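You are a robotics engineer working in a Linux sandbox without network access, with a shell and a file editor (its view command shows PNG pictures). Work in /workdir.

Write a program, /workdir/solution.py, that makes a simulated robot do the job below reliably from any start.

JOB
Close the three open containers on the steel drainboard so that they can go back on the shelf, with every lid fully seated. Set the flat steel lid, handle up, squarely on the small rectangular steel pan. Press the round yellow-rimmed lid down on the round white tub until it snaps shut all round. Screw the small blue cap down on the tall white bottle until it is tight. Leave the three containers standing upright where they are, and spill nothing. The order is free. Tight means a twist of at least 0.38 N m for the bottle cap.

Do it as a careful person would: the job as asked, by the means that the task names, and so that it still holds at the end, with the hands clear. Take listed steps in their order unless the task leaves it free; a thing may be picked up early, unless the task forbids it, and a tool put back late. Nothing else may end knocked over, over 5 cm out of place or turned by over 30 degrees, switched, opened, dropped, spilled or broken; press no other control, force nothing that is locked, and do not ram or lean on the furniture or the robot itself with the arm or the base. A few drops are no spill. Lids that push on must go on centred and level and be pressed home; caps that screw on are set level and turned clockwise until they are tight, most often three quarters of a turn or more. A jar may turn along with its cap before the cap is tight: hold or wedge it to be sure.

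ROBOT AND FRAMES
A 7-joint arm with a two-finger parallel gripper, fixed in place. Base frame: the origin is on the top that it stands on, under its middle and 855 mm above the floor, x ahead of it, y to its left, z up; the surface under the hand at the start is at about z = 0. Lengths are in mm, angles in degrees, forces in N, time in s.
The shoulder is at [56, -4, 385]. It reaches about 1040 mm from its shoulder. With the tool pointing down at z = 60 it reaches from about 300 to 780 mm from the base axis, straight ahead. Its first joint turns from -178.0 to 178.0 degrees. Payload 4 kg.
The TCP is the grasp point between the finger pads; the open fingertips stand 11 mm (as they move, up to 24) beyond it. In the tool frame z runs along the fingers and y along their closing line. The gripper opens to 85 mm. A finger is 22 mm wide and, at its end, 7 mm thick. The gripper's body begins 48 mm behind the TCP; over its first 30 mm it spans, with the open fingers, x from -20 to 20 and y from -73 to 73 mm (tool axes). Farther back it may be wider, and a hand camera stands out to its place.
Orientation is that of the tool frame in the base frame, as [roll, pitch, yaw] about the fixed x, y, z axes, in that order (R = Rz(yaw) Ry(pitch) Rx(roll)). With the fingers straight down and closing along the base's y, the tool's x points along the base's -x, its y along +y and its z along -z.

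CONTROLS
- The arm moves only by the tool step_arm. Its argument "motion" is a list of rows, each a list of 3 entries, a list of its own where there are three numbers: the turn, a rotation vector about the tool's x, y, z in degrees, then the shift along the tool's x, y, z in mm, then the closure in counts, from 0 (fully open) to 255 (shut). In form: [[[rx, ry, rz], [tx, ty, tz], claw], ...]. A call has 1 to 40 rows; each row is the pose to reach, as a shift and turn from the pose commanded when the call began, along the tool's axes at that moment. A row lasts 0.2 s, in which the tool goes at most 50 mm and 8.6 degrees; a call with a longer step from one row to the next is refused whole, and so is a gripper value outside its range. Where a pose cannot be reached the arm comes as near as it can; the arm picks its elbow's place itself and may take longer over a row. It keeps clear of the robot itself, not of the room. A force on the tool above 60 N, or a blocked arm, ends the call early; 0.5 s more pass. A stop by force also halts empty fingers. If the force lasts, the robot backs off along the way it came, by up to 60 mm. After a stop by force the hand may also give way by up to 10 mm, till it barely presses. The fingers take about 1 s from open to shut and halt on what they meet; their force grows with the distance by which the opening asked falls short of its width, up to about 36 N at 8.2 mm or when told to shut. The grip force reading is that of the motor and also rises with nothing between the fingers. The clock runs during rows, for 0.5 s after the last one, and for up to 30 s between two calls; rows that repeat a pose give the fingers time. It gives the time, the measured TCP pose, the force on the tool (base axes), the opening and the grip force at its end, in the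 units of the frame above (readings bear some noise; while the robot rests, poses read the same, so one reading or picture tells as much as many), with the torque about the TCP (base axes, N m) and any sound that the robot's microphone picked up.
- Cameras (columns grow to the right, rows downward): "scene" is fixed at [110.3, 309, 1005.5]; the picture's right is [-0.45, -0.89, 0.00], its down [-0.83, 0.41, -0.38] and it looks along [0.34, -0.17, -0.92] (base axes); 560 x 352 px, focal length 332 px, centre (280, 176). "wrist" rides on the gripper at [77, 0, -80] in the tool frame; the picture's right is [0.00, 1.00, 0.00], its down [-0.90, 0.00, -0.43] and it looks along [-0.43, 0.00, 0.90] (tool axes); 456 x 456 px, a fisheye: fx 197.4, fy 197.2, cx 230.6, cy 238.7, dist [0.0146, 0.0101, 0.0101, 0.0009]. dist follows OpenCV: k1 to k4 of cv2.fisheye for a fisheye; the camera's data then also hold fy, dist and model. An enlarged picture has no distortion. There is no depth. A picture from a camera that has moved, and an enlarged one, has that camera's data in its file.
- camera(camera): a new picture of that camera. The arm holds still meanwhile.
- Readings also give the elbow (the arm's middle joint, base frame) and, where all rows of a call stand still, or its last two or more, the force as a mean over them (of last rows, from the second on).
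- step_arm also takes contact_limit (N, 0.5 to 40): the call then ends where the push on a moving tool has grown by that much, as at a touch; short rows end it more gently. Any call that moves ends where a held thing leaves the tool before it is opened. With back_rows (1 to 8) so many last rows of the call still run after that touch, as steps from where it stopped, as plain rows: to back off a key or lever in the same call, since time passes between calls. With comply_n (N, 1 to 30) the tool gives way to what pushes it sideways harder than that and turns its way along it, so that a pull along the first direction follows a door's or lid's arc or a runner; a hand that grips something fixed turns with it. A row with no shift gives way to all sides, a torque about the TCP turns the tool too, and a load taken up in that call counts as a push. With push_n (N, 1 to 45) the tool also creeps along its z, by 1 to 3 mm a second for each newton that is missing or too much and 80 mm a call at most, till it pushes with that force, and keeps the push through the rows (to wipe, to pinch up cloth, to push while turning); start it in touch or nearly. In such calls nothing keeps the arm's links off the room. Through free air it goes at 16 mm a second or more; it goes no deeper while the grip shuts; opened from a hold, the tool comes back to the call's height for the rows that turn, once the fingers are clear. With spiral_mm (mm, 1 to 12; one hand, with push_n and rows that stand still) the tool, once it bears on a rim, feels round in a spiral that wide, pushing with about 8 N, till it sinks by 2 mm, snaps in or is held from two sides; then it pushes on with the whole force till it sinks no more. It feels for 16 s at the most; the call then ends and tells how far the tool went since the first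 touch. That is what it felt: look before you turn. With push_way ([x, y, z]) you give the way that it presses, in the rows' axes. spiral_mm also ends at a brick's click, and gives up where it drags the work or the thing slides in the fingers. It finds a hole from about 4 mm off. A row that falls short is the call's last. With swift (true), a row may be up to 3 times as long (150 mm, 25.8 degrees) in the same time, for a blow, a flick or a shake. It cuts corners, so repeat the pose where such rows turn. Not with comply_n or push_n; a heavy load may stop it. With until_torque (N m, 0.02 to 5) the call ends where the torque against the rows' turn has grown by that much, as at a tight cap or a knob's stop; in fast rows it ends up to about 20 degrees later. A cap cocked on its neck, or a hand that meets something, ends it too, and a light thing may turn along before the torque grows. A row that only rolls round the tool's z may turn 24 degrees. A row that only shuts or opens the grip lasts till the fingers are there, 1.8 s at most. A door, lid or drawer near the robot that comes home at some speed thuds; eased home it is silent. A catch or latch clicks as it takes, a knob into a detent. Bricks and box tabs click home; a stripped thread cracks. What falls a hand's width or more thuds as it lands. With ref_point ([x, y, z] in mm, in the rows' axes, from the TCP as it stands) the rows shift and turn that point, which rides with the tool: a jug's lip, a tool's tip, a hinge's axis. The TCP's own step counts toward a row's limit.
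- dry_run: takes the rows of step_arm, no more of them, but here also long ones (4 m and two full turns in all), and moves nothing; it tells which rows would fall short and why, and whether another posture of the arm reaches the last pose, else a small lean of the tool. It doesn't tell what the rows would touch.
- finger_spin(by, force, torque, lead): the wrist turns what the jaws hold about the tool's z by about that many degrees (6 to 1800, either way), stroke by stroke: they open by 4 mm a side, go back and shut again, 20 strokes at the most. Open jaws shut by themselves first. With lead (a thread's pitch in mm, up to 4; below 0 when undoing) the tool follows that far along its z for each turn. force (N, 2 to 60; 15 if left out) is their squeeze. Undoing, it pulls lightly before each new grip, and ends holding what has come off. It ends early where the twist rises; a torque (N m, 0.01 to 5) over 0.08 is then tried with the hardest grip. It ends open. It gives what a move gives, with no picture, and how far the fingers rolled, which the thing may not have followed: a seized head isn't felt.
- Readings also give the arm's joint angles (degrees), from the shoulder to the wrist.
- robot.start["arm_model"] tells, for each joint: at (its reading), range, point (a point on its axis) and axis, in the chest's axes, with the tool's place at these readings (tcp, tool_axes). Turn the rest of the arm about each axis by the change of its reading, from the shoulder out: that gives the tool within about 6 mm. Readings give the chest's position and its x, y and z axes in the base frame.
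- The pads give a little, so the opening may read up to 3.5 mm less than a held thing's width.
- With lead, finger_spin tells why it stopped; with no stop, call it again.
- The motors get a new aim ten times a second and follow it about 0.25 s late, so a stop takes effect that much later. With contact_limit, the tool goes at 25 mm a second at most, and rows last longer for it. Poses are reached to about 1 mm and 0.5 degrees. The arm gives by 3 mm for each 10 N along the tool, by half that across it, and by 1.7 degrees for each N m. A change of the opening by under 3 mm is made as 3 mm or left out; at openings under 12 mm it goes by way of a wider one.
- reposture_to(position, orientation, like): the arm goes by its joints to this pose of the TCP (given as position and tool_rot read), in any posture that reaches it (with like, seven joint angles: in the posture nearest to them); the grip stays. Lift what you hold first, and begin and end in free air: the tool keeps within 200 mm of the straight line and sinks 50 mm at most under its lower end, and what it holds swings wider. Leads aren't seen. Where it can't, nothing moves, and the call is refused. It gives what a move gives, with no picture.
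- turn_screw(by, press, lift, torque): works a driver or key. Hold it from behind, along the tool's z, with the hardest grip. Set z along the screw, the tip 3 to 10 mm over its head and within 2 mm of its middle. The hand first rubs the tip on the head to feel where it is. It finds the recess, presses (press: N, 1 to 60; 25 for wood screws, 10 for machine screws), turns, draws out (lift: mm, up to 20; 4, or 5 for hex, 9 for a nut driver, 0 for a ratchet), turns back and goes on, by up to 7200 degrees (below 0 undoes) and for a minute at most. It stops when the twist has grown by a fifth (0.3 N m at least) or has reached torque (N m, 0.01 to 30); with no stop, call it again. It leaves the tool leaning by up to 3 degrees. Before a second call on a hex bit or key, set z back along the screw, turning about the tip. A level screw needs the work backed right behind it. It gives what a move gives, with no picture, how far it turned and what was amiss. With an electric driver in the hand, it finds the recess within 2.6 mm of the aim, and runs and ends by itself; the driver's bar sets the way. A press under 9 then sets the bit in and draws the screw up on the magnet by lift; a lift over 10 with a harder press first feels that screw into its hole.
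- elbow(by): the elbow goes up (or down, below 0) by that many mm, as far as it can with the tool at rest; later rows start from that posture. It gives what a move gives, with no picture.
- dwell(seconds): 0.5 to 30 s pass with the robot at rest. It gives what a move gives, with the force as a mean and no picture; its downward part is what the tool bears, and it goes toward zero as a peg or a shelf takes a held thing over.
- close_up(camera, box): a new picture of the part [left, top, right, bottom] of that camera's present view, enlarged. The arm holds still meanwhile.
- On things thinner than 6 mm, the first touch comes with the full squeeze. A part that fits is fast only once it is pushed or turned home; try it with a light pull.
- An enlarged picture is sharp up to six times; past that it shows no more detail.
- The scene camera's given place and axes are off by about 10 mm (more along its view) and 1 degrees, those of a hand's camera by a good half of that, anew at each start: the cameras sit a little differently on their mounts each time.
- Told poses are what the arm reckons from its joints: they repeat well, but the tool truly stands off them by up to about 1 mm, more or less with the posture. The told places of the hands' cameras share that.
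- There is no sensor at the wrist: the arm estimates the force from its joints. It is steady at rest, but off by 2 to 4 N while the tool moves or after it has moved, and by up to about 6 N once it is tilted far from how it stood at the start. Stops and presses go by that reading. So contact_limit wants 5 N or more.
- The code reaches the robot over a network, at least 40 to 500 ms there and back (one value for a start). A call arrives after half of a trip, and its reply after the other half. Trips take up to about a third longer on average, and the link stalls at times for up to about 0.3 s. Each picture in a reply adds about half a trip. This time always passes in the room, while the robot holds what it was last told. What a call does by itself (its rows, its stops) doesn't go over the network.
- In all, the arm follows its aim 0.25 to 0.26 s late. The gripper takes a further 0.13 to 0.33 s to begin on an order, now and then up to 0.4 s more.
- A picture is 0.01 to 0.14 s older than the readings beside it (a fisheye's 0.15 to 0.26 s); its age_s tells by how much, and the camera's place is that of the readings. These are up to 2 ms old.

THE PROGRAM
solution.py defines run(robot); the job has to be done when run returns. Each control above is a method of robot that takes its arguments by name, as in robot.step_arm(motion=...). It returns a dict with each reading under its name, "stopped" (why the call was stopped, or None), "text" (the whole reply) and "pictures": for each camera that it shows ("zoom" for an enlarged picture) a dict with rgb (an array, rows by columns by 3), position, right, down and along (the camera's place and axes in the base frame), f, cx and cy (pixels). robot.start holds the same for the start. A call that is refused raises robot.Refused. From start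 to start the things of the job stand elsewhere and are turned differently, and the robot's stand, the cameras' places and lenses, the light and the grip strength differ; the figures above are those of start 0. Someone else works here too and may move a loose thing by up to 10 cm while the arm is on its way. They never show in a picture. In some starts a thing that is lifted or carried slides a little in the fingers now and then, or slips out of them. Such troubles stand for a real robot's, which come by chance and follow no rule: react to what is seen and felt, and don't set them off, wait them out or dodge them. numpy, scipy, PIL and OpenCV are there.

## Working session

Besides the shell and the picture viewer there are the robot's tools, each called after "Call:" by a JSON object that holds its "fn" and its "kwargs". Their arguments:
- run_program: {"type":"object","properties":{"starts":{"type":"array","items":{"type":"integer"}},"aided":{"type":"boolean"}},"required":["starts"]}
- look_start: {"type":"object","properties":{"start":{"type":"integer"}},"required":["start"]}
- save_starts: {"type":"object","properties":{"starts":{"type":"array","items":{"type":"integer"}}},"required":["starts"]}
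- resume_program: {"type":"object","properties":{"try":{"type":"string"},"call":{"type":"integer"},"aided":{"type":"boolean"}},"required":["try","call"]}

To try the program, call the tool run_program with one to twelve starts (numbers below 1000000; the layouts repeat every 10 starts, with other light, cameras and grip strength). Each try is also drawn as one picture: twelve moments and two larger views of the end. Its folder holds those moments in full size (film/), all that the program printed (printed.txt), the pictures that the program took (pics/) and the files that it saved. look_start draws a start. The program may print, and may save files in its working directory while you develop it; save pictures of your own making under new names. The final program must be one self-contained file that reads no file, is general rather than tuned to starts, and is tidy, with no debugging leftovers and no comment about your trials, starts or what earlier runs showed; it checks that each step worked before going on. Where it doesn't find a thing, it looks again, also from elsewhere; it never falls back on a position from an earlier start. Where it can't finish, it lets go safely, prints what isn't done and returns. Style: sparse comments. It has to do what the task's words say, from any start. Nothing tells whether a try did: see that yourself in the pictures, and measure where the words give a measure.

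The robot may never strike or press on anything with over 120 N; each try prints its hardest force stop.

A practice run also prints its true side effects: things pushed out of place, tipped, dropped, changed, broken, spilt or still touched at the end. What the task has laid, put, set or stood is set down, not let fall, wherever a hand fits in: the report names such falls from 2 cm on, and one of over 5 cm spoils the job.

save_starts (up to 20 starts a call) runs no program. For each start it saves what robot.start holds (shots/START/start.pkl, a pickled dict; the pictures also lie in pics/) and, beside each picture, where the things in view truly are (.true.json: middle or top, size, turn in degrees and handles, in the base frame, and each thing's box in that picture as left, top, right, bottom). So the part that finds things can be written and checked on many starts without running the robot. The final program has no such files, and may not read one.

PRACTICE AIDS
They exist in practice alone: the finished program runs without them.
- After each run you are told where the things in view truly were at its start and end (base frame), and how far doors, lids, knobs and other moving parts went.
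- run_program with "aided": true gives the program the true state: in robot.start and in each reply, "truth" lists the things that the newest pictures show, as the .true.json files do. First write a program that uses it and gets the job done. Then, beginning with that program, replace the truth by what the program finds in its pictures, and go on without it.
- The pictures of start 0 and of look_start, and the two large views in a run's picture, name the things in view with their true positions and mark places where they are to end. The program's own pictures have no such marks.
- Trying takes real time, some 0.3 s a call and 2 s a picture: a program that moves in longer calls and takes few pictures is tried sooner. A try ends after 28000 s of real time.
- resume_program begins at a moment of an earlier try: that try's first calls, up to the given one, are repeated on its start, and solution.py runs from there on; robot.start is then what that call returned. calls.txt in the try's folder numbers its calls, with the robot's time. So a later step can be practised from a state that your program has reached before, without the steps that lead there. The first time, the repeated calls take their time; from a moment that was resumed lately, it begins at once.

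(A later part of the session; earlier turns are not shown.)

```bash
cd /workdir && cat src/10_head.py src/20_kin.py src/40_space.py src/45_things.py src/50_arm.py
```

```text
"""Closes the steel pan, the soda tub and the detergent bottle on the drainboard."""
from contextlib import suppress
from dataclasses import dataclass, replace

import cv2
import numpy as np
from scipy.ndimage import gaussian_filter1d
from scipy.optimize import differential_evolution, least_squares
from scipy.signal import fftconvolve
from scipy.spatial.transform import Rotation

UP = np.array([0.0, 0.0, 1.0])
ALL_ROUND = np.arange(0, 360, 15)


class Trouble(Exception):
    """A step did not work out."""


class NoRoom(Trouble):
    """The arm cannot get there."""


class Moved(Trouble):
    """A thing is not where it just was."""


def turn(axis, degrees):
    return Rotation.from_euler(axis, degrees, degrees=True).as_matrix()


def heading(degrees):
    return turn("z", degrees)[:, 0]


def bearing(v):
    return float(np.degrees(np.arctan2(v[1], v[0])))


def wrap(degrees, period=360.0):
    return (degrees + period / 2) % period - period / 2


def at(xy, z):
    return np.array([xy[0], xy[1], z], float)


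def apart(a, b):
    return float(np.hypot(a[0] - b[0], a[1] - b[1]))


def swing(start, end):
    """The least turn from one direction to another."""
    return Rotation.align_vectors([end], [start])[0].as_matrix()


def downward(yaw):
    """Fingers down; the hand camera lies opposite to the heading yaw."""
    return turn("z", yaw) @ np.diag([-1.0, 1.0, -1.0])


def sideways(yaw, side, pitch=0.0):
    """Fingers along the heading yaw, one above the other; side is the sign of the tool's y."""
    frame = turn("z", yaw) @ turn("y", pitch)
    y, z = side * frame[:, 2], frame[:, 0]
    return np.column_stack([np.cross(y, z), y, z])


class Kinematics:
    """The arm's geometry, for many postures at once."""

    def __init__(self, start):
        model = start["arm_model"]
        chest, origin = np.array(start["chest axes"]).T, np.array(start["chest position"])
        self.rest, self.limits = np.array(model["at"]), np.array(model["range"])
        self.points = np.array(model["point"]) @ chest.T + origin
        axes = np.array(model["axis"]) @ chest.T
        self.axes = axes / np.linalg.norm(axes, axis=1, keepdims=True)
        self.tcp = chest @ model["tcp"] + origin
        self.tool = Rotation.from_matrix(chest @ np.array(model["tool_axes"]).T).as_matrix()

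    def forward(self, joints):
        rot, shift = np.tile(np.eye(3), (len(joints), 1, 1)), np.zeros((len(joints), 3))
        points, axes = [], []
        for point, axis, angle in zip(self.points, self.axes, np.radians(joints - self.rest).T):
            points.append(rot @ point + shift)
            axes.append(rot @ axis)
            cross, angle = np.cross(np.eye(3), axis), angle[:, None, None]
            rot = rot @ (np.eye(3) + np.sin(angle) * cross + (1 - np.cos(angle)) * (cross @ cross))
            shift = points[-1] - rot @ point
        return rot @ self.tcp + shift, rot @ self.tool, np.stack(points, 1), np.stack(axes, 1)

    def inverse(self, joints, position, rotation, rounds):
        """Least joint change to the poses; also tells which were reached."""
        for _ in range(rounds):
            tcp, tool, points, axes = self.forward(joints)
            twist = Rotation.from_matrix(rotation @ tool.transpose(0, 2, 1)).as_rotvec()
            error = np.hstack([(position - tcp) / 300, twist])
            jac = np.concatenate([np.cross(axes, tcp[:, None] - points) / 300, axes], 2)
            step = jac @ np.linalg.solve(jac.transpose(0, 2, 1) @ jac + 1e-3 * np.eye(6), error[..., None])
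            step = np.degrees(step[..., 0])
            step *= 25 / np.maximum(25, np.abs(step).max(1, keepdims=True))
            joints = np.clip(joints + step, *self.limits.T)
        return joints, np.linalg.norm(error, axis=1) < 0.01

    def leeway(self, joints):
        return np.minimum(joints - self.limits[:, 0], self.limits[:, 1] - joints).min(1)

    def wrist_lever(self, joints):
        """The longest lever (m) that an upright force at the TCP has on one of the weak wrist joints."""
        tcp, _, points, axes = self.forward(joints)
        return np.abs(np.cross(axes, tcp[:, None] - points)[:, 4:, 2]).max(1) / 1000

    def balls(self, joints, hand):
        """Centres and radii of balls that cover the arm; the hand's come last."""
        tcp, tool, points, _ = self.forward(joints)
        shoulder, elbow, wrist = points[:, 1], points[:, 3], points[:, 5]
        links = [shoulder + (elbow - shoulder) * k for k in np.linspace(0, 1, 7)]
        links += [elbow + (wrist - elbow) * k for k in np.linspace(1 / 6, 1, 6)]
        centres = np.concatenate([np.stack(links, 1), tcp[:, None] + hand[:, :3] @ tool.transpose(0, 2, 1)], 1)
        return centres, np.r_[[58] * 7, [50] * 6, hand[:, 3]], tool


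def hand_balls(width):
    """Rows of x, y, z and radius in the tool frame: wrist, cameras, then fingers."""
    balls = [(0, 0, -250, 48), (0, 0, -190, 48), (0, 0, -135, 44), (0, 0, -90, 42),
             (55, 25, -175, 30), (55, -25, -175, 30), (55, 0, -120, 28), (77, 0, -92, 28)]
    tip = 24.5 - 13.5 * (width / 85) ** 2.5
    for y, z, radius in ((42 + width / 8, -62, 22), (20 + 0.42 * width, tip - 50, 18), (4 + width / 2, tip - 14, 13)):
        balls += [(0, y, z, radius), (0, -y, z, radius)]
    return np.array(balls, float)


# The fixed surroundings as boxes (low corner, high corner) in the room frame: its origin is the
# basin's back corner at the drainboard, x points to the back wall and y away from the basin.
SINK_LENGTH, SINK_WIDTH, SINK_DIVIDER = 698.0, 425.0, 30.0
BOARD_MIDDLE, BOARD_REACH = (-290, 360, 0), 480
FAR = 3000
FURNITURE = np.array([
    [(-FAR, 0, -FAR), (FAR, FAR, 0)],                                # drainboard
    [(-FAR, -FAR, -FAR), (FAR, -SINK_WIDTH, 0)],                     # divider and beyond
    [(-FAR, -FAR, -FAR), (-SINK_LENGTH, FAR, 30)],                   # front rim
    [(-FAR, -FAR, -FAR), (FAR, FAR, -200)],                          # floor of the basin
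    [(-30, -FAR, -FAR), (FAR, FAR, 12)],                             # back ledge with the hose
    [(42, -FAR, -FAR), (FAR, FAR, 175)],                             # back upstand
    [(70, -FAR, -FAR), (FAR, FAR, 215)],
    [(99, -FAR, -FAR), (FAR, FAR, FAR)],                             # wall
    [(-FAR, 726, -FAR), (FAR, FAR, 215)],                            # side upstand
    [(-208, -FAR, 720), (FAR, FAR, FAR)],                            # shelf
    [(-150, 600, 650), (FAR, 700, FAR)],                             # its bracket
    [(-30, 600, 580), (FAR, 700, FAR)],
    [(-165, -400, -FAR), (FAR, -100, 260)],                          # taps and spout
], float)
STAND = np.array([(-110, -190, -FAR), (120, 200, 100)], float)
STAND_POSTS = [(-55, 155, 45, FAR), (60, 0, 55, 330)]
WANTED_GAP, MAY_STRAY, TALLEST = 45.0, 100.0, 245.0


def box_gaps(points, boxes):
    outside = np.maximum(boxes[:, 0] - points[..., None, :], points[..., None, :] - boxes[:, 1])
    return np.linalg.norm(np.maximum(outside, 0), axis=-1) + np.minimum(outside.max(-1), 0)


def post_gaps(points, posts):
    """Distances to upright cylinders given as rows of x, y, radius and top."""
    posts = np.array(posts, float)
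    aside = np.linalg.norm(points[..., None, :2] - posts[:, :2], axis=-1) - posts[:, 2]
    above = points[..., None, 2] - posts[:, 3]
    return np.hypot(np.maximum(aside, 0), np.maximum(above, 0)) + np.minimum(np.maximum(aside, above), 0)


class Space:
    """Where the room and the loose things are; poses are (x, y, angle)."""

    def __init__(self, things):
        self.room, self.things, self.surveyed = None, list(things), False

    def to_room(self, points):
        return (points - at(self.room, 0)) @ turn("z", self.room[2])

    def to_base(self, points):
        return np.asarray(points) @ turn("z", self.room[2]).T + at(self.room, 0)

    def posts(self, skip=()):
        if not self.surveyed:
            return [(*self.to_base(BOARD_MIDDLE)[:2], BOARD_REACH, TALLEST)]
        return [(*thing.pose[:2], radius, top + thing.foot) for thing in self.things
                if thing not in skip for radius, top in thing.bulk]

    def gaps(self, centres, radii, skip):
        """Clearances of the arm's balls from everything, one row for each posture."""
        size, outer = radii[:, None], centres[:, 7:]
        parts = [box_gaps(self.to_room(centres), FURNITURE) - size,
                 post_gaps(centres, self.posts(skip) + STAND_POSTS[:1]) - size,
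                 post_gaps(outer, STAND_POSTS[1:]) - size[7:],
                 box_gaps(outer, STAND[None]) - size[7:],
                 np.linalg.norm(centres[:, 13:, None] - centres[:, None, :6], axis=-1) - size[13:] - radii[:6]]
        return np.hstack([part.reshape(len(centres), -1) for part in parts])

    def trespass(self, centres, radii, skip):
        """How deep the arm is in the room that a thing would take if it had been moved."""
        widened = np.add(self.posts(skip), (0, 0, MAY_STRAY, 10))
        return np.maximum(radii[:, None] - post_gaps(centres, widened), 0).max(1).sum(1)

    def vacant(self, places, thing):
        """Whether the thing could be at these places (complex numbers)."""
        x, y, _ = np.moveaxis(self.to_room(np.dstack([places.real, places.imag, 0 * places.real])), -1, 0)
        free = (-SINK_LENGTH < x) & (x < 20) & (0 < y) & (y < 700)
        for other in self.things:
            if other.pose is not None and other not in (thing, thing.on):
                free &= np.abs(places - complex(*other.pose[:2])) > 0.75 * (other.radius + thing.radius)
        return free


LID_RINGS = [circle(58.2, 9.5, tone=yellowness), circle(48.2, 9.5, 1, tone=yellowness)]


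@dataclass(eq=False)
class Thing:
    """A loose thing, with its looks from afar (rough) and from straight above (fine).

    Bulk (cylinders that hold it) and body (its white wall) are pairs of radius and height.
    """

    name: str
    radius: float
    top: float
    bulk: list
    rough: list
    fine: list
    least_score: float
    ranges: tuple
    body: tuple = ()
    square: bool = False
    seat: float = 0.0
    pose: np.ndarray = None
    on: "Thing" = None
    sure: bool = False
    upside_down: bool = False

    @property
    def foot(self):
        return self.on.seat if self.on else 0.0

    @property
    def summit(self):
        return at(self.pose, self.foot + self.top)

    @property
    def span(self):
        return max(np.abs(outline.points).max() for outline in self.fine)

    def raised(self, outlines):
        return [replace(outline, z=outline.z + self.foot) for outline in outlines]


def make_things():
    """The things in the order in which they are looked for: the plainest to see come first."""
    lid = Thing("yellow lid", 59, 9.5, [(59, 10)], LID_RINGS[:1], LID_RINGS[:1], 0.35, (220, 280, 360))
    cap = Thing("blue cap", 22.5, 18, [(23, 18)], [circle(22.5, 12, tone=blueness)],
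                [circle(22.4, 18, tone=blueness)], 0.35, (190, 250, 350))
    tub = Thing("tub", 55, 107, [(60, 112)], [circle(55, 107)], [circle(55.2, 107, signed=False)], 0.38,
                (210, 270, 330), body=((55, 105), (54, 90), (53, 70), (51, 40), (49, 15)), seat=101.5)
    rim = oblong((88, 81), 65, 20, signed=False)
    pan = Thing("pan", 81, 65, [(112, 68)], [rim, oblong((76.5, 69.5), 65, 14, signed=False)],
                [rim, oblong((77.5, 70.5), 65, 16, 1)], 0.3, (260, 320, 380), square=True, seat=65)
    plate = Thing("steel lid", 80, 3.5, [(40, 36)],
                  [oblong((87, 80), 3.5), lines([(-30 + 5j, 30 + 5j), (30 - 5j, -30 - 5j)], 28, weight=0.5)],
                  [oblong((87, 80), 3.5, signed=False)], 0.28, (240, 300, 360), square=True)
    bottle = Thing("bottle", 40, 238, [(42, 205), (24, 242)], [circle(17, 238), circle(40, 170)],
                   [circle(16, 214, 1), circle(40, 172)], 0.38, (140, 170, 210), seat=224.5,
                   body=((17, 222), (29, 195), (40, 170), (40, 140), (40, 110), (40, 80), (40, 50), (40, 20)))
    return lid, cap, tub, pan, plate, bottle


NO_LOAD = np.zeros((0, 4))
WRIST_TORQUE = 12.5


def between(start, end, share):
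    """Poses (positions, rotations) part of the way from start to end."""
    twist = Rotation.from_matrix(np.swapaxes(start[1], -1, -2) @ end[1]).as_rotvec()
    return start[0] + (end[0] - start[0]) * share, start[1] @ Rotation.from_rotvec(twist * share).as_matrix()


def steps(start, end, step, twist):
    angle = np.degrees(Rotation.from_matrix(np.swapaxes(start[1], -1, -2) @ end[1]).magnitude())
    return max(1, int(np.ceil(max(np.max(np.linalg.norm(end[0] - start[0], axis=-1)) / step, np.max(angle) / twist))))


class Arm:
    """Moves the hand and keeps the newest readings."""

    def __init__(self, robot, space):
        self.robot, self.space = robot, space
        self.kinematics = Kinematics(robot.start)
        self.random = np.random.default_rng(0)
        self.opening, self.heard_snap = 85.0, False
        self.load, self.level_axis = NO_LOAD, None
        self.read(robot.start)

    def read(self, reply):
        self.position = np.array(reply["position"], float)
        self.rotation = turn("xyz", reply["tool_rot"])
        self.joints = np.array(reply["joint angles"], float)
        self.force = np.array(reply.get("mean force", reply["wrist_force"]), float)
        self.torque, self.width = np.array(reply["wrist_torque"], float), reply["width"]
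        self.stopped = reply.get("stopped")
        self.heard_snap |= any(line.startswith("heard") and "snap" in line for line in reply["text"].splitlines())

    def move(self, position=None, rotation=None, opening=None, step=35.0, twist=8.0, hold=1, **options):
        """Goes straight to the pose; tells whether it was stopped on the way."""
        if opening is not None:
            self.opening = opening
        claw = int(round(255 * (1 - self.opening / 85)))
        goal = (self.position if position is None else position, self.rotation if rotation is None else rotation)
        for _ in range(8):
            here = (self.position, self.rotation)
            count = steps(here, goal, step, twist)
            rows = []
            for k in ([*range(1, count + 1)] + [count] * hold)[:40]:
                place, frame = between(here, goal, k / count)
                rows.append([Rotation.from_matrix(here[1].T @ frame).as_rotvec(degrees=True).tolist(),
                             ((place - here[0]) @ here[1]).tolist(), claw])
            self.read(self.robot.step_arm(motion=rows, **options))
            if "left the tool" in str(self.stopped) and not len(self.load):
                continue
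            if self.stopped or count <= 40:
                return bool(self.stopped)
        raise Trouble("the arm does not get to its aim")

    def go(self, position=None, rotation=None, opening=None, **options):
        """A move through free air that has to arrive."""
        for _ in range(3):
            if self.move(position, rotation, opening, **options):
                raise Trouble(f"the arm was stopped: {self.stopped}")
            miss = 0 if position is None else np.linalg.norm(self.position - position)
            if miss < 0.6:
                break
        if miss > 3:
            raise Trouble("the arm did not reach its aim")

    def feel_to(self, position, **options):
        """Goes slowly to a place close to things."""
        self.go(position, contact_limit=10, **options)

    def touch(self, lowest):
        """Goes down till the hand meets something; tells whether it did."""
        return self.move(at(self.position, lowest), step=1.0, contact_limit=5)

    def rise(self, height):
        if self.position[2] < height - 5:
            self.move(at(self.position, height))

    def crowding(self, joints, hand, skip=()):
        """A cost for being near to things, and the least clearance."""
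        centres, radii, tool = self.kinematics.balls(joints, hand)
        gaps = self.space.gaps(centres, radii, skip)
        cost = (np.maximum(WANTED_GAP - gaps, 0) ** 2).sum(1) / 100 + self.space.trespass(centres, radii, skip) / 25
        if self.level_axis is not None:
            cost += 60 * (1 - tool[:, 2] @ self.level_axis)
        return cost, gaps.min(1)

    def plan(self, paths, bias=0.0, skip=(), opening=None, push=0.0):
        """Picks the best of some paths (lists of poses), and a posture to begin it in and push down with."""
        kinematics, tries = self.kinematics, max(24, 900 // len(paths))
        hand = hand_balls(self.opening if opening is None else opening)
        which = np.repeat(np.arange(len(paths)), tries)
        spread = np.resize([0] + [25, 60, 90] * (tries // 3), tries)[np.arange(len(which)) % tries, None]
        joints = np.clip(self.joints + spread * self.random.normal(size=(len(which), 7)), *kinematics.limits.T)
        legs = [tuple(np.array([path[k][part] for path in paths]) for part in (0, 1)) for k in range(len(paths[0]))]
        joints, usable = kinematics.inverse(joints, legs[0][0][which], legs[0][1][which], 30)
        first, worst = joints, np.zeros(len(which))
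        cost = np.abs(joints - self.joints).sum(1) / 40 + (np.zeros(len(paths)) + bias)[which]
        for start, end in zip(legs[:1] + legs, legs):
            count = steps(start, end, 30, 15)
            shape = (np.vstack([hand, self.load]), ()) if start is end else (hand, skip)
            for k in range(1, count + 1):
                which, joints, first, cost, worst = (a[usable] for a in (which, joints, first, cost, worst))
                if not len(which):
                    raise NoRoom("no room for the arm")
                positions, rotations = between(start, end, k / count)
                moved, usable = kinematics.inverse(joints, positions[which], rotations[which], 3)
                crowding, gap = self.crowding(moved, *shape)
                leeway = kinematics.leeway(moved)
                strain = np.maximum(push * kinematics.wrist_lever(moved) - WRIST_TORQUE, 0) if push else 0
                worst = np.maximum(worst, crowding + np.maximum(25 - leeway, 0) ** 2 / 15 + 5 * strain)
                cost += np.abs(moved - joints).sum(1) / 80
                usable &= (gap > -2) & (leeway > 3)
                joints = moved
        if not usable.any():
            raise NoRoom("no room for the arm")
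        best = np.argmin(np.where(usable, cost + worst, np.inf))
        return which[best], first[best]

    def route(self, goal):
        """Postures that lead clear of everything to the goal."""
        hand = np.vstack([hand_balls(self.opening), self.load])

        def along(knots, step):
            legs = np.diff(knots, axis=1)
            postures = knots[:, :3, None] + legs[:, :, None] * np.linspace(0, 1, int(np.abs(legs).max() / step) + 3)[:, None]
            crowding, gap = (a.reshape(len(knots), 3, -1) for a in self.crowding(postures.reshape(-1, 7), hand))
            return (np.linalg.norm(legs, axis=2) * (1 + crowding.mean(2) / 4)).sum(1), crowding.max((1, 2)), gap.min((1, 2))

        allowed = min(12, self.crowding(np.array([self.joints, goal]), hand)[1].min() - 3)
        best = mean = self.joints + (goal - self.joints) * np.array([[1 / 3], [2 / 3]])
        spread = np.full((2, 7), 3 + np.abs(goal - self.joints).max() / 5)
        for attempt in range(32):
            vias = np.clip(mean + spread * self.random.normal(size=(60, 2, 7)), *self.kinematics.limits.T)
            vias[0] = best
            knots = np.concatenate([np.tile(self.joints, (60, 1, 1)), vias, np.tile(goal, (60, 1, 1))], 1)
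            cost, _, gap = along(knots, 9)
            order = np.argsort(cost + (gap < allowed) * (300 - 5 * gap))
            best, mean, spread = vias[order[0]], vias[order[:8]].mean(0), vias[order[:8]].std(0) + 2
            _, worst, gap = along(knots[order[:1]], 1.5)
            if gap[0] >= allowed and (attempt >= 6 or worst[0] < 1):
                return knots[order[0]]
            if attempt % 8 == 7:
                spread += 30
        raise NoRoom("no free way for the arm")

    def travel(self, paths, **options):
        """Goes to the first pose of the best path and returns that path's index."""
        index, goal = self.plan(paths, **options)
        knots = self.route(goal)
        if np.abs(np.diff(knots, 2, axis=0)).max() < 1e-6:
            knots = knots[[0, -1]]
        for start, end in zip(knots, knots[1:]):
            count = int(np.abs(end - start).max() / 35) + 1
            for k in range(1, count + 1):
                self.reposture(start + (end - start) * k / count)
        self.go(*paths[index][0])
        return index

    def reposture(self, joints):
        position, rotation = (part[0] for part in self.kinematics.forward(joints[None])[:2])
        angles = Rotation.from_matrix(rotation).as_euler("xyz", degrees=True)
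        try:
            self.read(self.robot.reposture_to(position=position.tolist(), orientation=angles.tolist(), like=joints.tolist()))
        except self.robot.Refused:
            self.move(position, rotation)
        if self.stopped:
            raise Trouble(f"the arm was stopped: {self.stopped}")
```

```bash
cd /workdir && cat src/30_view.py src/60_eyes.py src/70_scout.py
```

```text
def brightness(rgb):
    return np.log(rgb.mean(-1) + 12)


def yellowness(rgb):
    return (np.minimum(rgb[..., 0], rgb[..., 1]) - rgb[..., 2]) / (rgb.mean(-1) + 60) * 2


def blueness(rgb):
    return (rgb[..., 2] - rgb[..., 0]) / (rgb.mean(-1) + 60) * 2


class View:
    """A picture with its camera."""

    def __init__(self, picture):
        self.picture = picture
        self.rgb = picture["rgb"].astype(np.float32)
        self.fisheye = picture.get("model") == "fisheye"
        self.focal = np.array([picture["f"], picture.get("fy", picture["f"])])
        self.centre = np.array([picture["cx"], picture["cy"]]) - 0.5
        self.visible = np.ones(self.rgb.shape[:2], np.float32)
        self.mount(np.zeros(6))

    def mount(self, error):
        """Corrects the camera's told place by a shift (mm) and a turn (degrees) in its own axes."""
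        told = np.array([self.picture[key] for key in ("right", "down", "along")], float).T
        self.place = self.picture["position"] + told @ error[:3]
        self.axes = told @ Rotation.from_rotvec(error[3:], degrees=True).as_matrix()
        return self

    def bend(self, angle):
        return angle * np.polyval([*self.picture["dist"][::-1], 1], angle ** 2)

    def project(self, points):
        local = (points - self.place) @ self.axes
        off = np.hypot(local[..., 0], local[..., 1]) + 1e-9
        if self.fisheye:
            scale = self.bend(np.arctan2(off, local[..., 2])) / off
        else:
            scale = 1 / np.maximum(local[..., 2], 1e-3)
        return self.centre + self.focal * local[..., :2] * scale[..., None]

    def rays(self, pixels):
        flat = (pixels - self.centre) / self.focal
        off = np.hypot(flat[..., 0], flat[..., 1])[..., None] + 1e-9
        table = np.linspace(0, 1.6, 400)
        angle = np.interp(off, self.bend(table), table) if self.fisheye else np.arctan(off)
        return np.concatenate([flat / off * np.sin(angle), np.cos(angle)], -1) @ self.axes.T

    def cast(self, pixels, z):
        rays = self.rays(pixels)
        return self.place + rays * ((z - self.place[2]) / rays[..., 2])[..., None]

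    def hide(self, centres, radii):
        """Masks what these balls cover, and the fisheye's dark border."""
        rows, columns = self.visible.shape
        rays = self.rays(np.dstack(np.meshgrid(np.arange(columns), np.arange(rows))))
        if self.fisheye:
            self.visible[rays @ self.axes[:, 2] < 0.47] = 0
        for offset, radius in zip(centres - self.place, radii):
            if offset @ offset > (radius + 15) ** 2:
                self.visible[rays @ offset > np.sqrt(offset @ offset - radius ** 2)] = 0
        return self

    def sample(self, points):
        """Colours at a grid of points, and which of them can be seen."""
        pixels = np.clip(self.project(points), -9, 9999).astype(np.float32)
        return (cv2.remap(self.rgb, pixels, None, cv2.INTER_LINEAR, borderMode=cv2.BORDER_REPLICATE),
                cv2.remap(self.visible, pixels, None, cv2.INTER_NEAREST))


@dataclass
class Outline:
    """A level edge of a thing. Points and normals are complex numbers in the thing's own frame.

    The tone rises along the normals; an outline that is not signed may show either way round.
    """

    points: np.ndarray
    normals: np.ndarray
    z: float
    tone: object = brightness
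    signed: bool = True
    weight: float = 1.0


def circle(radius, z, rises=-1, **more):
    around = np.exp(2j * np.pi * np.arange(120) / 120)
    return Outline(radius * around, rises * around, z, **more)


def lines(ends, z, **more):
    """Straight edges whose tone rises to their left."""
    points = [np.linspace(a, b, int(abs(b - a) / 3) + 2) for a, b in ends]
    normals = [np.full(len(row), 1j * (b - a) / abs(b - a)) for row, (a, b) in zip(points, ends)]
    return Outline(np.concatenate(points), np.concatenate(normals), z, **more)


def oblong(half, z, corner=0.0, rises=-1, **more):
    x, y = half
    ends = [(complex(x, corner - y), complex(x, y - corner)), (complex(x - corner, y), complex(corner - x, y))]
    return lines([(sign * a, sign * b)[::-rises] for a, b in ends for sign in (1, -1)], z, **more)


def edge_field(views, grid, outline):
    """Edge directions in the outline's plane, as complex numbers averaged over the views."""
    points = np.dstack([grid.real, grid.imag, np.full(grid.shape, outline.z)])
    total, seen = 0, 0.5
    for view in views:
        rgb, visible = view.sample(points)
        down, across = np.gradient(cv2.GaussianBlur(outline.tone(rgb), (0, 0), 1.0))
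        slope, visible = across + 1j * down, cv2.erode(visible, np.ones((5, 5)))
        size = np.abs(slope) + 1e-9
        total = total + visible * (slope / size) ** (1 if outline.signed else 2) * size / (size + 0.04)
        seen = seen + visible
    return total / seen


def match(views, outlines, middle, reach, step, angles=(0.0,), bonus=None):
    """The best (x, y, angle) of the outlines within reach of the middle, and its score."""
    pad = int(max(np.abs(outline.points).max() for outline in outlines) / step) + 2
    ticks = np.arange(-int(reach / step) - pad, int(reach / step) + pad + 1) * step
    grid = complex(*middle[:2]) + ticks[None] + 1j * ticks[:, None]
    fields = [edge_field(views, grid, outline) for outline in outlines]
    places = grid[pad:-pad, pad:-pad]
    extra = 0 if bonus is None else bonus(places)
    best = (-np.inf, None)
    for angle in angles:
        spin, score = np.exp(1j * np.radians(angle)), 0
        for outline, field in zip(outlines, fields):
            kernel = np.zeros((2 * pad + 1, 2 * pad + 1), complex)
            cells = pad + pad * 1j - outline.points * spin / step
            normals = np.conj(outline.normals * spin) ** (1 if outline.signed else 2)
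            np.add.at(kernel, (np.rint(cells.imag).astype(int), np.rint(cells.real).astype(int)), normals)
            score = score + fftconvolve(field, kernel, "valid").real * outline.weight / len(cells)
        score = score / sum(outline.weight for outline in outlines) + extra
        if score.max() > best[0]:
            place = places.flat[score.argmax()]
            best = (score.max(), np.array([place.real, place.imag, angle]))
    return best[1], best[0]


def trace(view, outline, pose, reach):
    """Pixels of the clearest edge within reach of the outline's points, where there is one."""
    spin = np.exp(1j * np.radians(pose[2]))
    points, normals = complex(*pose[:2]) + outline.points * spin, outline.normals * spin
    offsets = np.arange(-reach - 2, reach + 2, 0.2)
    grid = points[:, None] + normals[:, None] * offsets
    rgb, visible = view.sample(np.dstack([grid.real, grid.imag, np.full(grid.shape, outline.z)]))
    slope = gaussian_filter1d(outline.tone(rgb), 3, axis=1, order=1)[:, 10:-10] * 5
    slope = slope if outline.signed else np.abs(slope)
    edge = points + normals * offsets[10 + slope.argmax(1)]
    edge = edge[visible.all(1) & (slope.max(1) > max(0.03, 0.25 * np.percentile(slope.max(1), 75)))]
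    return view.project(np.column_stack([edge.real, edge.imag, np.full(len(edge), outline.z)]))


def pale_body(views, profile, places):
    """How well a white body with these (radius, height) pairs, top first, shows at each place."""
    def tones(view, spots, z):
        rgb, visible = view.sample(np.dstack([spots.real, spots.imag, np.full(spots.shape, z)]))
        return np.where(blueness(rgb) > 0.9, 190, rgb.min(-1)) + 12, visible

    flanks, seen, core = 0, 0.3 * len(profile), 0
    for radius, z in profile:
        for view in views:
            across = 1j * np.exp(1j * np.angle(places - complex(*view.place[:2])))
            offsets = (5 - radius, radius - 5, -radius - 6, radius + 6)
            tone, visible = map(np.array, zip(*(tones(view, places + across * offset, z) for offset in offsets)))
            flanks = flanks + visible.min(0) * np.tanh(np.log(tone[:2].min(0) / tone[2:]) / 0.3).mean(0)
            seen = seen + visible.min(0)
    for radius, z in profile[:3]:
        tone, visible = map(np.array, zip(*(tones(view, places, z) for view in views)))
        darkest = np.where(visible > 0, tone, 255).min(0) * np.minimum(visible.sum(0) / min(3, len(views)), 1)
        size = int(1.4 * radius / abs(places[0, 1] - places[0, 0])) | 1
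        core = core + cv2.blur(np.float32(darkest), (size, size)) / 255 / 3
    return flanks / seen + core


def offsets_from(outline, pose, points):
    """How far the points lie off the outline, along its normals."""
    local = (points[:, 0] + 1j * points[:, 1] - complex(*pose[:2])) * np.exp(-1j * np.radians(pose[2]))
    nearest = np.abs(local[:, None] - outline.points).argmin(1)
    return ((local - outline.points[nearest]) * np.conj(outline.normals[nearest])).real


def fit(view, outlines, pose, reach=2.5):
    """Refines a pose; also gives the share of the outlines that was found in place."""
    edges = [view.cast(trace(view, outline, pose, reach), outline.z) for outline in outlines]

    def misses(guess):
        return np.concatenate([offsets_from(*pair) for pair in zip(outlines, [guess] * len(edges), edges)]
                              + [(guess - pose) * 0.03])

    result = least_squares(misses, pose, loss="cauchy", f_scale=0.7)
    return result.x, (np.abs(result.fun[:-3]) < 1.2).sum() / sum(len(outline.points) for outline in outlines)


def silhouette(view, tone):
    """A measure of how clearly the picture shows the contour of a convex set of points."""
    down, across = np.gradient(cv2.GaussianBlur(tone(view.rgb), (0, 0), len(view.rgb) / 130))
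    size = np.hypot(down, across)
    field = np.dstack([across, down]) / (size + np.percentile(size, 99))[..., None]

    def clarity(points):
        corners = cv2.convexHull(np.float32(view.project(points)))
        sides = np.roll(corners, -1, 0) - corners
        slopes = cv2.remap(field, corners + sides * np.float32([[1], [3], [5], [7]]) / 8, None, cv2.INTER_LINEAR)
        return (slopes.mean(1) * sides[:, 0, ::-1] * (-1, 1)).sum() / np.linalg.norm(sides, axis=2).sum()

    return clarity


ROOM_OUTLINES = [
    lines([(-SINK_LENGTH, 0)], 0, weight=2),
    lines([(0, -SINK_WIDTH * 1j), (-SINK_WIDTH * 1j, -SINK_LENGTH - SINK_WIDTH * 1j),
           (-SINK_LENGTH - SINK_WIDTH * 1j, -SINK_LENGTH),
           (-SINK_LENGTH - (SINK_WIDTH + SINK_DIVIDER) * 1j, -(SINK_WIDTH + SINK_DIVIDER) * 1j)], 0, weight=2),
    lines([(42 + 48j, 42 + 418j)], 125, tone=blueness),                                  # the poster
    lines([(32 + 48j, 52 + 48j), (52 + 418j, 32 + 418j)], 65, tone=blueness, weight=0.7),
    lines([(42 - 400j, 42 + 700j)], 145, signed=False),                                  # the upstands
    lines([(-SINK_LENGTH + 726j, 42 + 726j)], 210, signed=False),
]
STAND_BALLS = np.array([(x, y, 60, 85) for x in (-50, 60) for y in (-130, 0, 140)]
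                       + [(60, 0, z, 60) for z in (150, 250, 330)]
                       + [(-55, 155, z, 40) for z in range(100, 900, 40)], float)
PADS = np.array([0.0, 0.0, 17.0])


class Eyes:
    """Takes pictures and finds things in them."""

    def __init__(self, robot, arm):
        self.robot, self.arm, self.space = robot, arm, arm.space
        self.error = np.zeros(6)
        self.lens = robot.start["pictures"]["wrist"]
        self.offset = (self.lens["position"] - arm.position) @ arm.rotation
        self.axes = {key: self.lens[key] @ arm.rotation for key in ("right", "down", "along")}

    def on_hand(self, picture):
        """The picture as seen from where the hand is now."""
        pose = {key: self.arm.rotation @ axis for key, axis in self.axes.items()}
        pose["position"] = self.arm.position + self.arm.rotation @ self.offset
        return View({**picture, **pose}).mount(self.error)

    def view(self, picture, camera):
        """A wide picture with the robot masked out."""
        view = self.on_hand(picture) if camera == "wrist" else View(picture)
        hand = np.vstack([hand_balls(self.arm.width), self.arm.load])
        centres, radii, _ = self.arm.kinematics.balls(self.arm.joints[None], hand)
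        return view.hide(centres[0], radii + 6).hide(STAND_BALLS[:, :3], STAND_BALLS[:, 3])

    def look(self):
        return self.view(self.robot.camera(camera="wrist")["pictures"]["wrist"], "wrist")

    def close_up(self, point, radius):
        """An enlarged picture of the ball around this point."""
        wide = self.on_hand(self.lens)
        half = wide.focal[0] * np.arctan(radius / np.linalg.norm(point - wide.place))
        middle = np.clip(wide.project(point), half, len(wide.rgb) - half)
        reply = self.robot.close_up(camera="wrist", box=[int(v) for v in (*(middle - half), *(middle + half))])
        return self.on_hand(reply["pictures"]["zoom"])

    def in_hand(self, thing, base, axis, play):
        """The base and axis (tool frame) of a held round thing, which may have slid and tilted by its play."""
        arm, outline = self.arm, thing.fine[0]
        rims = [(point.real, point.imag, z) for point in outline.points[::2] for z in (0, outline.z)]
        rims = base - PADS + rims @ swing(UP, axis).T
        clarity = silhouette(self.close_up(arm.position + arm.rotation @ base, 1.6 * thing.radius), outline.tone)

        def moved(shares):
            return PADS + shares[:3] * play[:3], Rotation.from_rotvec(shares[3:] * play[3:], degrees=True).as_matrix()

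        def cost(shares):
            pivot, tilt = moved(shares)
            return 0.02 * shares @ shares - clarity(arm.position + (pivot + rims @ tilt.T) @ arm.rotation.T)

        best = differential_evolution(cost, [(-1, 1)] * 6, popsize=8, tol=0.003, polish=False, seed=0, x0=np.zeros(6))
        if best.fun > -0.15:
            raise Trouble(f"the {thing.name} is not to be seen between the fingers")
        pivot, tilt = moved(best.x)
        return pivot + tilt @ (base - PADS), tilt @ axis

    def roll_in_hand(self, plate, rod):
        """How far the held steel lid has rolled about the middle of its handle."""
        along, view, scores = self.arm.rotation[:, 0], self.close_up(rod, 130), {}
        place, axes = view.place, view.axes
        for roll in range(-42, 43, 6):
            spin = Rotation.from_rotvec(roll * along, degrees=True).as_matrix()
            view.place, view.axes = rod + spin @ (place - rod), spin @ axes
            scores[roll] = max(match([view], [replace(plate.fine[0], z=rod[2] - below)], rod, 6, 1.5, [bearing(along)])[1]
                               for below in range(27, 40, 3))
        return max(scores, key=scores.get)

    def shows_underside(self, lid):
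        """The yellow lid has a label on its top only."""
        spots = lid.summit + 20 * np.array([[heading(angle) for angle in ALL_ROUND]])
        return np.median(yellowness(self.close_up(lid.summit, 80).sample(spots)[0])) > 0.5

    def find_room(self, views):
        """A first estimate; the robot stands on the front part of the drainboard."""
        found = [match(views, ROOM_OUTLINES, turn("z", angle) @ (550, -350, 0), 360, 16, [angle])
                 for angle in range(-90, 91, 3)]
        self.space.room = max(found, key=lambda result: result[1])[0]
        self.refine_room(views)

    def refine_room(self, views):
        room = self.space.room
        self.space.room = match(views, ROOM_OUTLINES, room, 60, 5, room[2] + np.arange(-4, 4.1, 0.5))[0]

    def refine_edge(self, view):
        """Shifts the room so that the basin's edge lies where this view shows it."""
        points = view.cast(trace(view, lines([(-420, -160)], 0), self.space.room, 20), 0)
        if len(points) < 25:
            raise Trouble("the basin's edge is not to be seen")
        self.space.room[:2] = self.space.to_base((0, np.median(self.space.to_room(points)[:, 1]), 0))[:2]


# Place of the hand (room frame), yaw and lean for each view of the board.
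SURVEY = [((-340, 520, 400), -20, 25), ((-340, 290, 400), 0, 25), ((-340, 60, 400), 20, 25),
          ((-260, 130, 330), 90, 0), ((-240, 370, 320), 90, 0), ((-260, 590, 320), 90, 0)]
CAMERA_OUT, CAMERA_BACK = 77.0, 80.0


def overlook(thing, yaw, distance, aside=0.0):
    """The pose that has the hand camera at that distance above the thing, or somewhat aside of it."""
    return thing.summit + (distance - CAMERA_BACK) * UP + (CAMERA_OUT + aside) * heading(yaw), downward(yaw)


def descents(thing, heights, yaws=ALL_ROUND):
    """Paths that begin with a view of the thing and come down on it through these heights."""
    views = [overlook(thing, yaw, distance) for distance in thing.ranges for yaw in yaws]
    return [[(place, tool)] + [(at(thing.pose, z), tool) for z in (place[2], *heights)] for place, tool in views]


class Scout:
    """Carries the hand camera about and keeps the poses of the things true."""

    def __init__(self, arm, eyes, bottle):
        self.arm, self.eyes, self.space, self.bottle = arm, eyes, arm.space, bottle
        self.views, self.misses, self.calibrated = [], [], False

    def survey(self):
        """Looks over the whole board and finds everything anew."""
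        space, yaws = self.space, np.arange(-45, 46, 15)
        self.arm.rise(330)
        self.views, space.surveyed = [], False
        for place, yaw, lean in SURVEY:
            tools = [downward(space.room[2] + yaw + more) @ turn("y", -lean) for more in yaws]
            with suppress(NoRoom):
                self.arm.travel([[(space.to_base(place), tool)] for tool in tools], bias=np.abs(yaws) / 4)
                self.views.append(self.eyes.look())
        if len(self.views) < 3:
            raise Trouble("too few views of the board")
        if not self.calibrated:
            self.eyes.refine_room(self.views)
        self.search()

    def search(self):
        """A thing that was seen from close by, and not missed since, is looked for only near its place."""
        things = self.space.things
        former = {thing: thing.pose for thing in things}
        for thing in things:
            thing.pose = None
        for thing in things:
            if any(other.on is thing for other in things):
                continue
            region = (former[thing], MAY_STRAY + 15) if thing.sure else (self.space.to_base(BOARD_MIDDLE), BOARD_REACH)
            angles, found = np.arange(0, 180, 6) if thing.square else (0.0,), {}
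            for support in {thing.on} if thing.sure else {thing.on, None}:
                thing.on = support
                found[support] = match(self.views, thing.raised(thing.rough), *region, 5, angles,
                                       self.likelihood(thing, self.views))
            thing.on = max(found, key=lambda support: found[support][1])
            thing.pose = found[thing.on][0]
            if thing.on:
                thing.on.pose = former[thing.on] if apart(former[thing.on], thing.pose) < 25 else thing.pose
        for thing in things:
            thing.pose = former[thing] if thing.pose is None else thing.pose
        self.space.surveyed = True

    def likelihood(self, thing, views=()):
        def bonus(places):
            score = -2.0 * ~self.space.vacant(places, thing)
            if views and not thing.sure:
                score -= sum(0.25 * (np.abs(places - complex(*pose[:2])) < 40) for who, pose in self.misses if who is thing)
            return score + (pale_body(views, thing.body, places) if views and thing.body else 0)
        return bonus

    def calibrate(self, lid):
        """Finds how the hand camera sits, from views all round the yellow lid."""
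        yaw, views, edges = None, [], []
        for more, distances in ((0, (400,)), (0, lid.ranges), (120, lid.ranges), (240, lid.ranges), (200, (400,))):
            yaws = ALL_ROUND if yaw is None else yaw + more + np.arange(-30, 31, 15)
            with suppress(NoRoom):
                paths = [[overlook(lid, a, distance)] for distance in distances for a in yaws]
                index = self.arm.travel(paths, bias=np.repeat(distances, len(yaws)) / 15)
                yaw = yaws[index] if yaw is None else yaw
                views.append(self.eyes.close_up(lid.summit, 90))
                pose, score = match(views[-1:], LID_RINGS, lid.pose, 40, 2)
                if score < lid.least_score:
                    self.misses.append((lid, lid.pose))
                    raise Trouble("the yellow lid is not where it was seen")
                lid.pose = pose
                edges += [(views[-1], outline, trace(views[-1], outline, pose, 5)) for outline in LID_RINGS]

        def misfit(guess):
            misses = [offsets_from(outline, (*guess[6:], 0), view.mount(guess[:6]).cast(pixels, outline.z))
                      for view, outline, pixels in edges]
            return np.r_[np.concatenate(misses), guess[:3] / 2, guess[3:6] * 5]

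        result = least_squares(misfit, np.r_[np.zeros(6), lid.pose[:2]], loss="soft_l1")
        if len(views) < 4 or np.abs(result.fun[:-6]).mean() > 0.6:
            raise Trouble("the views of the yellow lid do not agree")
        self.eyes.error = result.x[:6]
        self.eyes.refine_room([view.mount(self.eyes.error) for view in self.views])
        self.eyes.refine_edge(min(self.views, key=lambda view: self.space.to_room(view.place)[1]))
        self.search()
        self.calibrated = True

    def sight(self, thing, reach, strictness=1.0):
        """The thing's pose as seen from where the hand is, if it is within reach of the known one."""
        view = self.eyes.look() if reach > 40 else self.eyes.close_up(thing.summit, thing.span + 20)
        angles = (0.0,)
        if thing.square:
            near = np.arange(-9, 9.1, 1.5)
            angles = thing.pose[2] + (np.arange(-90, 90, 3) if reach > 40 else np.r_[near, near + 90])
        outlines = thing.raised(thing.fine)
        pose, score = match([view], outlines, thing.pose, reach, 1.5 + reach // 100, angles, self.likelihood(thing))
        pose, share = fit(view, outlines, pose)
        if score > strictness * thing.least_score and share > strictness * 0.65:
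            return pose * (1, 1, thing.square)

    def approach(self, thing, make_paths, bias=0.0, strictness=1.0, wary=True, **options):
        """Goes to the start of the best path, looks at the thing from there and gives the path for its true pose."""
        missed, wary = [], wary and self.bottle not in (thing, thing.on)
        for _ in range(6):
            paths = make_paths()
            starts = np.array([path[0][0] for path in paths])
            shunned = sum(np.linalg.norm(starts - place, axis=1) < 90 for place in missed)
            index = self.arm.travel(paths, bias=bias + starts[:, 2] / 20 + 40 * shunned, **options)
            pose = self.sight(thing, 30, strictness)
            seen = pose is not None
            pose = pose if seen else self.sight(thing, 115, 0.7 * strictness)
            if pose is None:
                missed.append(starts[index])
                if len(missed) == 2:
                    break
                continue
            steady = seen and apart(pose, thing.pose) < 14 and abs(pose[2] - thing.pose[2]) < 12
            if thing.on and apart(pose, thing.pose) > 30:
                thing.on.pose = pose
            thing.pose, thing.sure = pose, steady
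            if steady and wary and self.bottle_strayed(paths[index]):
                wary = False
                self.find(self.bottle)
            elif steady:
                return make_paths()[index]
        self.misses.append((thing, thing.pose))
        thing.sure = False
        raise Trouble(f"the {thing.name} is not where it was seen")

    def find(self, thing):
        self.approach(thing, lambda: [path[:1] for path in descents(thing, ())])

    def bottle_strayed(self, path):
        """Whether the bottle, which tips at a touch, seems to have been moved close to this path."""
        bottle, hand = self.bottle, hand_balls(self.arm.opening)
        gaps = [post_gaps(place + hand[:, :3] @ tool.T, [(*bottle.pose[:2], bottle.radius + MAY_STRAY, bottle.top)])
                - hand[:, 3:] for place, tool in path]
        if len(path) == 1 or np.min(gaps) > 0:
            return False
        views = [self.eyes.look()]
        there, around = (match(views, bottle.rough, bottle.pose, reach, 4, bonus=self.likelihood(bottle, views))[1]
                         for reach in (16, 108))
        return around > there + 0.15

    def confirm(self, thing, within=6.0):
        """A last look from close by."""
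        pose = self.sight(thing, 12, 0.4)
        if pose is None or apart(pose, thing.pose) > within:
            raise Moved(f"the {thing.name} is no longer in its place")
```

```bash
cd /workdir && cat dev/wrap.py dev/quick.py dev/g.sh; ls dev; ls runs/035_start22
```

```text
# ---- dev wrapper (aided): logs estimates against the truth
import pickle, traceback, time
NAMES = {'blue cap': 'bottle cap', 'yellow lid': 'lid', 'bottle': 'pot detergent bottle', 'tub': 'soda crystals tub', 'pan': 'sixth size steel pan', 'steel lid': 'steel pan lid'}
np.set_printoptions(precision=1, suppress=True, linewidth=200)
_S = dict(truth={}, log=[], calls=0, time=0, last=[0, 0])
class _Proxy:
    def __init__(s, robot): s.robot = robot; s.start = robot.start; s.Refused = robot.Refused; s.note(robot.start)
    def note(s, r):
        _S['time'] = r.get('time', _S['time'])
        for t in r.get('truth', []) if r.get('pictures') else []:
            old = _S['truth'].get(t['name'])
            if old and t['name'] in (NAMES['bottle'], NAMES['tub'], NAMES['pan']) and apart(old['centre'], t['centre']) > 3: print('  !! moved', t['name'], old['centre'], t['centre'])
            _S['truth'][t['name']] = t
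    def __getattr__(s, name):
        def call(**k):
            r = getattr(s.robot, name)(**k); _S['calls'] += 1; s.note(r)
            heard = [l for l in r['text'].split('\n') if l.startswith('heard')]
            if heard or (r.get('stopped') and k.get('contact_limit', 9) > 6): print(f"  [{_S['calls']}] {name}", heard, str(r.get('stopped'))[:110], r.get('position'), r.get('width'))
            return r
        return call
_match, _fit, _sight, _cu = match, fit, Scout.sight, Eyes.close_up
def match(*a, **k):
    r = _match(*a, **k); _S['last'][0] = r[1]; return r
def fit(*a, **k):
    r = _fit(*a, **k); _S['last'][1] = r[1]; _S['pose'] = r[0]; return r
def _close_up(self, point, radius):
    v = _cu(self, point, radius); _S['view'] = v; return v
Eyes.close_up = _close_up
_look = Eyes.look
def _look2(self):
    v = _look(self); _S['view'] = v; return v
Eyes.look = _look2
def _sight2(self, thing, reach, *a, **k):
    guess = thing.pose
    p = _sight(self, thing, reach, *a, **k); t = _S['truth'].get(NAMES[thing.name]); e = None
    if t:
        e = _S['pose'] - [*t['centre'][:2], t['yaw']]; e[2] = wrap(e[2], 180) * thing.square
    print(f"  [{_S['calls']}] t{_S['time']:.0f} sight {thing.name} r{reach} {'ok' if p is not None else 'FAIL'} sc {_S['last'][0]:.2f} sh {_S['last'][1]:.2f} err {e} z {t and t['centre'][2]} tilt {t and t.get('tilt')} cam {self.arm.position[2]:.0f}")
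    v = _S['view']; _S['log'].append(dict(name=thing.name, reach=reach, foot=thing.foot, guess=guess, pic=v.picture, error=self.eyes.error, truth=dict(_S['truth']), position=self.arm.position, rotation=self.arm.rotation, call=_S['calls']))
    return p
Scout.sight = _sight2
def _announce(cls, name):
    f = getattr(cls, name)
    def g(self, *a, **k):
        print(f"[{_S['calls']}] t{_S['time']:.0f} {name}"); return f(self, *a, **k)
    setattr(cls, name, g)
for _n in ('slide_lid_over_edge', 'pinch_lid', 'lay_lid', 'press_lid', 'take_plate', 'set_plate', 'take_cap', 'set_cap', 'run_cap_down', 'tighten_cap'): _announce(Worker, _n)
for _n in ('survey', 'calibrate'): _announce(Scout, _n)
_ih = Eyes.in_hand
def _ih2(self, thing, base, axis, play):
    arm = self.arm; b = a = None
    try:
        b, a = _ih(self, thing, base, axis, play); return b, a
    finally:
        t = _S['truth'].get(NAMES[thing.name]); v = _S['view']
        _S['log'].append(dict(name=thing.name, reach='hand', base=base, axis=axis, pic=v.picture, place=v.place, axes=v.axes, error=self.error, truth=dict(_S['truth']), position=arm.position, rotation=arm.rotation, call=_S['calls'], width=arm.width))
        if b is not None:
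            c = arm.position + arm.rotation @ (b + a * thing.top / 2)
            print(f"  [{_S['calls']}] in hand {thing.name}: shift {b - base} tilt {np.degrees(np.arccos((arm.rotation @ a)[2])):.0f} true {t['tilt']} err {(c - t['centre']) @ arm.rotation} w {arm.width}")
Eyes.in_hand = _ih2
def _after(name):
    f = getattr(Worker, name)
    def g(self, *a, **k):
        r = f(self, *a, **k); self.eyes.look(); c, b = (_S['truth'][NAMES[n]] for n in ('blue cap', 'bottle'))
        _S.setdefault('r0', c['yaw'] - b['yaw'])
        print(f"  == {name}: turned {(_S['r0'] - c['yaw'] + b['yaw']) % 360:.0f} cap {c['centre']} tilt {c['tilt']} bottle {b['centre'][:2]} yaw {b['yaw']}"); return r
    setattr(Worker, name, g)
for _n in ('set_cap', 'run_cap_down', 'tighten_cap'): _after(_n)
_lay = Worker.lay_lid
def _lay2(self):
    t0 = _S['truth'][NAMES['tub']]['centre']; _lay(self); self.eyes.look(); l, t = (_S['truth'][NAMES[n]] for n in ('yellow lid', 'tub'))
    F = turn('z', bearing(self.arm.rotation[:, 2])); print('  == laid', (np.array(l['centre']) - at(t['centre'], 0)) @ F, 'tilt', l['tilt'], 'tub moved', (np.array(t['centre']) - t0) @ F)
Worker.lay_lid = _lay2
_se = Scout.search
def _se2(self):
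    _se(self); print('  search', {t.name: (round(apart(t.pose, _S['truth'][NAMES[t.name]]['centre'])), t.on and t.on.name) for t in self.space.things if NAMES[t.name] in _S['truth']}, self.space.room)
Scout.search = _se2
_ro = Eyes.roll_in_hand
def _ro2(self, *a):
    r = _ro(self, *a); print('  roll', r, 'true', _S['truth'][NAMES['steel lid']]['tilt']); return r
Eyes.roll_in_hand = _ro2
_bs = Scout.bottle_strayed
def _bs2(self, path):
    r = _bs(self, path)
    if r: print('  bottle strayed?')
    return r
Scout.bottle_strayed = _bs2
_run = run
def run(robot):
    import sys, contextlib
    t = time.process_time()
    with open('trace.txt', 'w') as f, contextlib.redirect_stdout(f):
        try: _run(_Proxy(robot))
        except Exception: traceback.print_exc(file=f)
        print('calls', _S['calls'], 'time', _S['time'], 'cpu', round(time.process_time() - t))
    lines = open('trace.txt').read().splitlines()
    print(' | '.join([l[9:60] for l in lines if l.startswith('Trouble')][:6] + lines[-2:]))
    pickle.dump(_S['log'], open('log.pkl', 'wb'))


# ---- dev (aided): truth instead of sight; runs experiment(w, robot)
import pickle, traceback, time
NAMES = {'blue cap': 'bottle cap', 'yellow lid': 'lid', 'bottle': 'pot detergent bottle', 'tub': 'soda crystals tub', 'pan': 'sixth size steel pan', 'steel lid': 'steel pan lid'}
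np.set_printoptions(precision=1, suppress=True, linewidth=200)
_S = dict(truth={}, calls=0, time=0, last=None)
class _Proxy:
    def __init__(s, robot): s.robot = robot; s.start = robot.start; s.Refused = robot.Refused; s.note(robot.start)
    def note(s, r):
        _S['time'] = r.get('time', _S['time'])
        for t in r.get('truth', []) if r.get('pictures') else []: _S['truth'][t['name']] = t
    def __getattr__(s, name):
        def call(**k):
            r = getattr(s.robot, name)(**k); _S['calls'] += 1; s.note(r); _S['last'] = r
            heard = [l for l in r['text'].split('\n') if l.startswith('heard')]
            if heard or (r.get('stopped') and k.get('contact_limit', 9) > 6 and 'until_torque' not in k): print(f"  [{_S['calls']}] {name}", heard, str(r.get('stopped'))[:110], r.get('position'), r.get('width'))
            return r
        return call
def TR(thing, cam='wrist'):
    if cam: _S['robot'].camera(camera=cam)
    return _S['truth'].get(NAMES[thing.name])
def _pose(thing):
    t = _S['truth'].get(NAMES[thing.name]); return None if t is None else np.array([*t['centre'][:2], t['yaw'] * thing.square], float)
def _survey(self):
    space = self.space
    rooms = [np.r_[(turn('z', a) @ [-x, -y, 0])[:2], a] for x, y, a in ((-648, 146, 0), (-648, 196, 0), (-598, 146, 0), (-598, 146, -45), (-598, 196, -45))]
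    space.room = min(rooms, key=lambda r: np.linalg.norm((r - space.room) * (1, 1, 5))); space.surveyed = False
    self.arm.rise(330)
    for place, yaw, lean in [(None, 0, 0)] + SURVEY:
        with suppress(NoRoom):
          if place: self.arm.travel([[(space.to_base(place), downward(space.room[2] + yaw + more) @ turn("y", -lean))] for more in (-30, 0, 30)])
        _S['robot'].camera(camera='scene'); _S['robot'].camera(camera='wrist')
        if all(_pose(t) is not None for t in space.things): break
    for t in space.things: t.pose = _pose(t)
    space.surveyed = True; self.calibrated = True
Scout.survey = _survey
Scout.real_sight = Scout.sight
def _sight(self, thing, *a, **k):
    _S['robot'].camera(camera='wrist'); return _pose(thing)
Scout.sight = _sight
Scout.bottle_strayed = lambda *a: False
def run(robot):
    try:
        _S['robot'] = robot = _Proxy(robot); w = Worker(robot); w.scout.survey(); experiment(w, robot)
    except Exception: traceback.print_exc(file=__import__('sys').stdout)
    print('calls', _S['calls'], 'time', _S['time'])
#!/bin/bash
# dev/g.sh RUN PATTERN : grep the traces of a run
for d in $(ls -d runs/$1_start* | sort -t t -k3 -n); do grep -E "$2" $d/trace.txt | cut -c1-${3:-170} | sed "s/^/${d##*start}: /"; done
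base.py
c1.py
c2.py
cal.pkl
d1.py
d2.py
d3.py
d4.py
e1.py
e10.py
e2.py
e3.py
e4.py
e5.py
e6.py
e7.py
e8.py
e9.py
g.sh
h1.py
h2.py
kin.py
l1.py
l2.py
layouts.py
lib.py
mock.py
mont.py
n1.py
n2.py
o1.py
o2.py
o3.py
quick.py
r1.py
r2.py
r3.py
s1.py
startblob.py
top.py
v1.py
wrap.py
x1.py
x2.py
x3.py
x4.py
x5.py
x6.py
calls.txt
film
film.png
log.pkl
pics
printed.txt
solution.py
trace.txt
```

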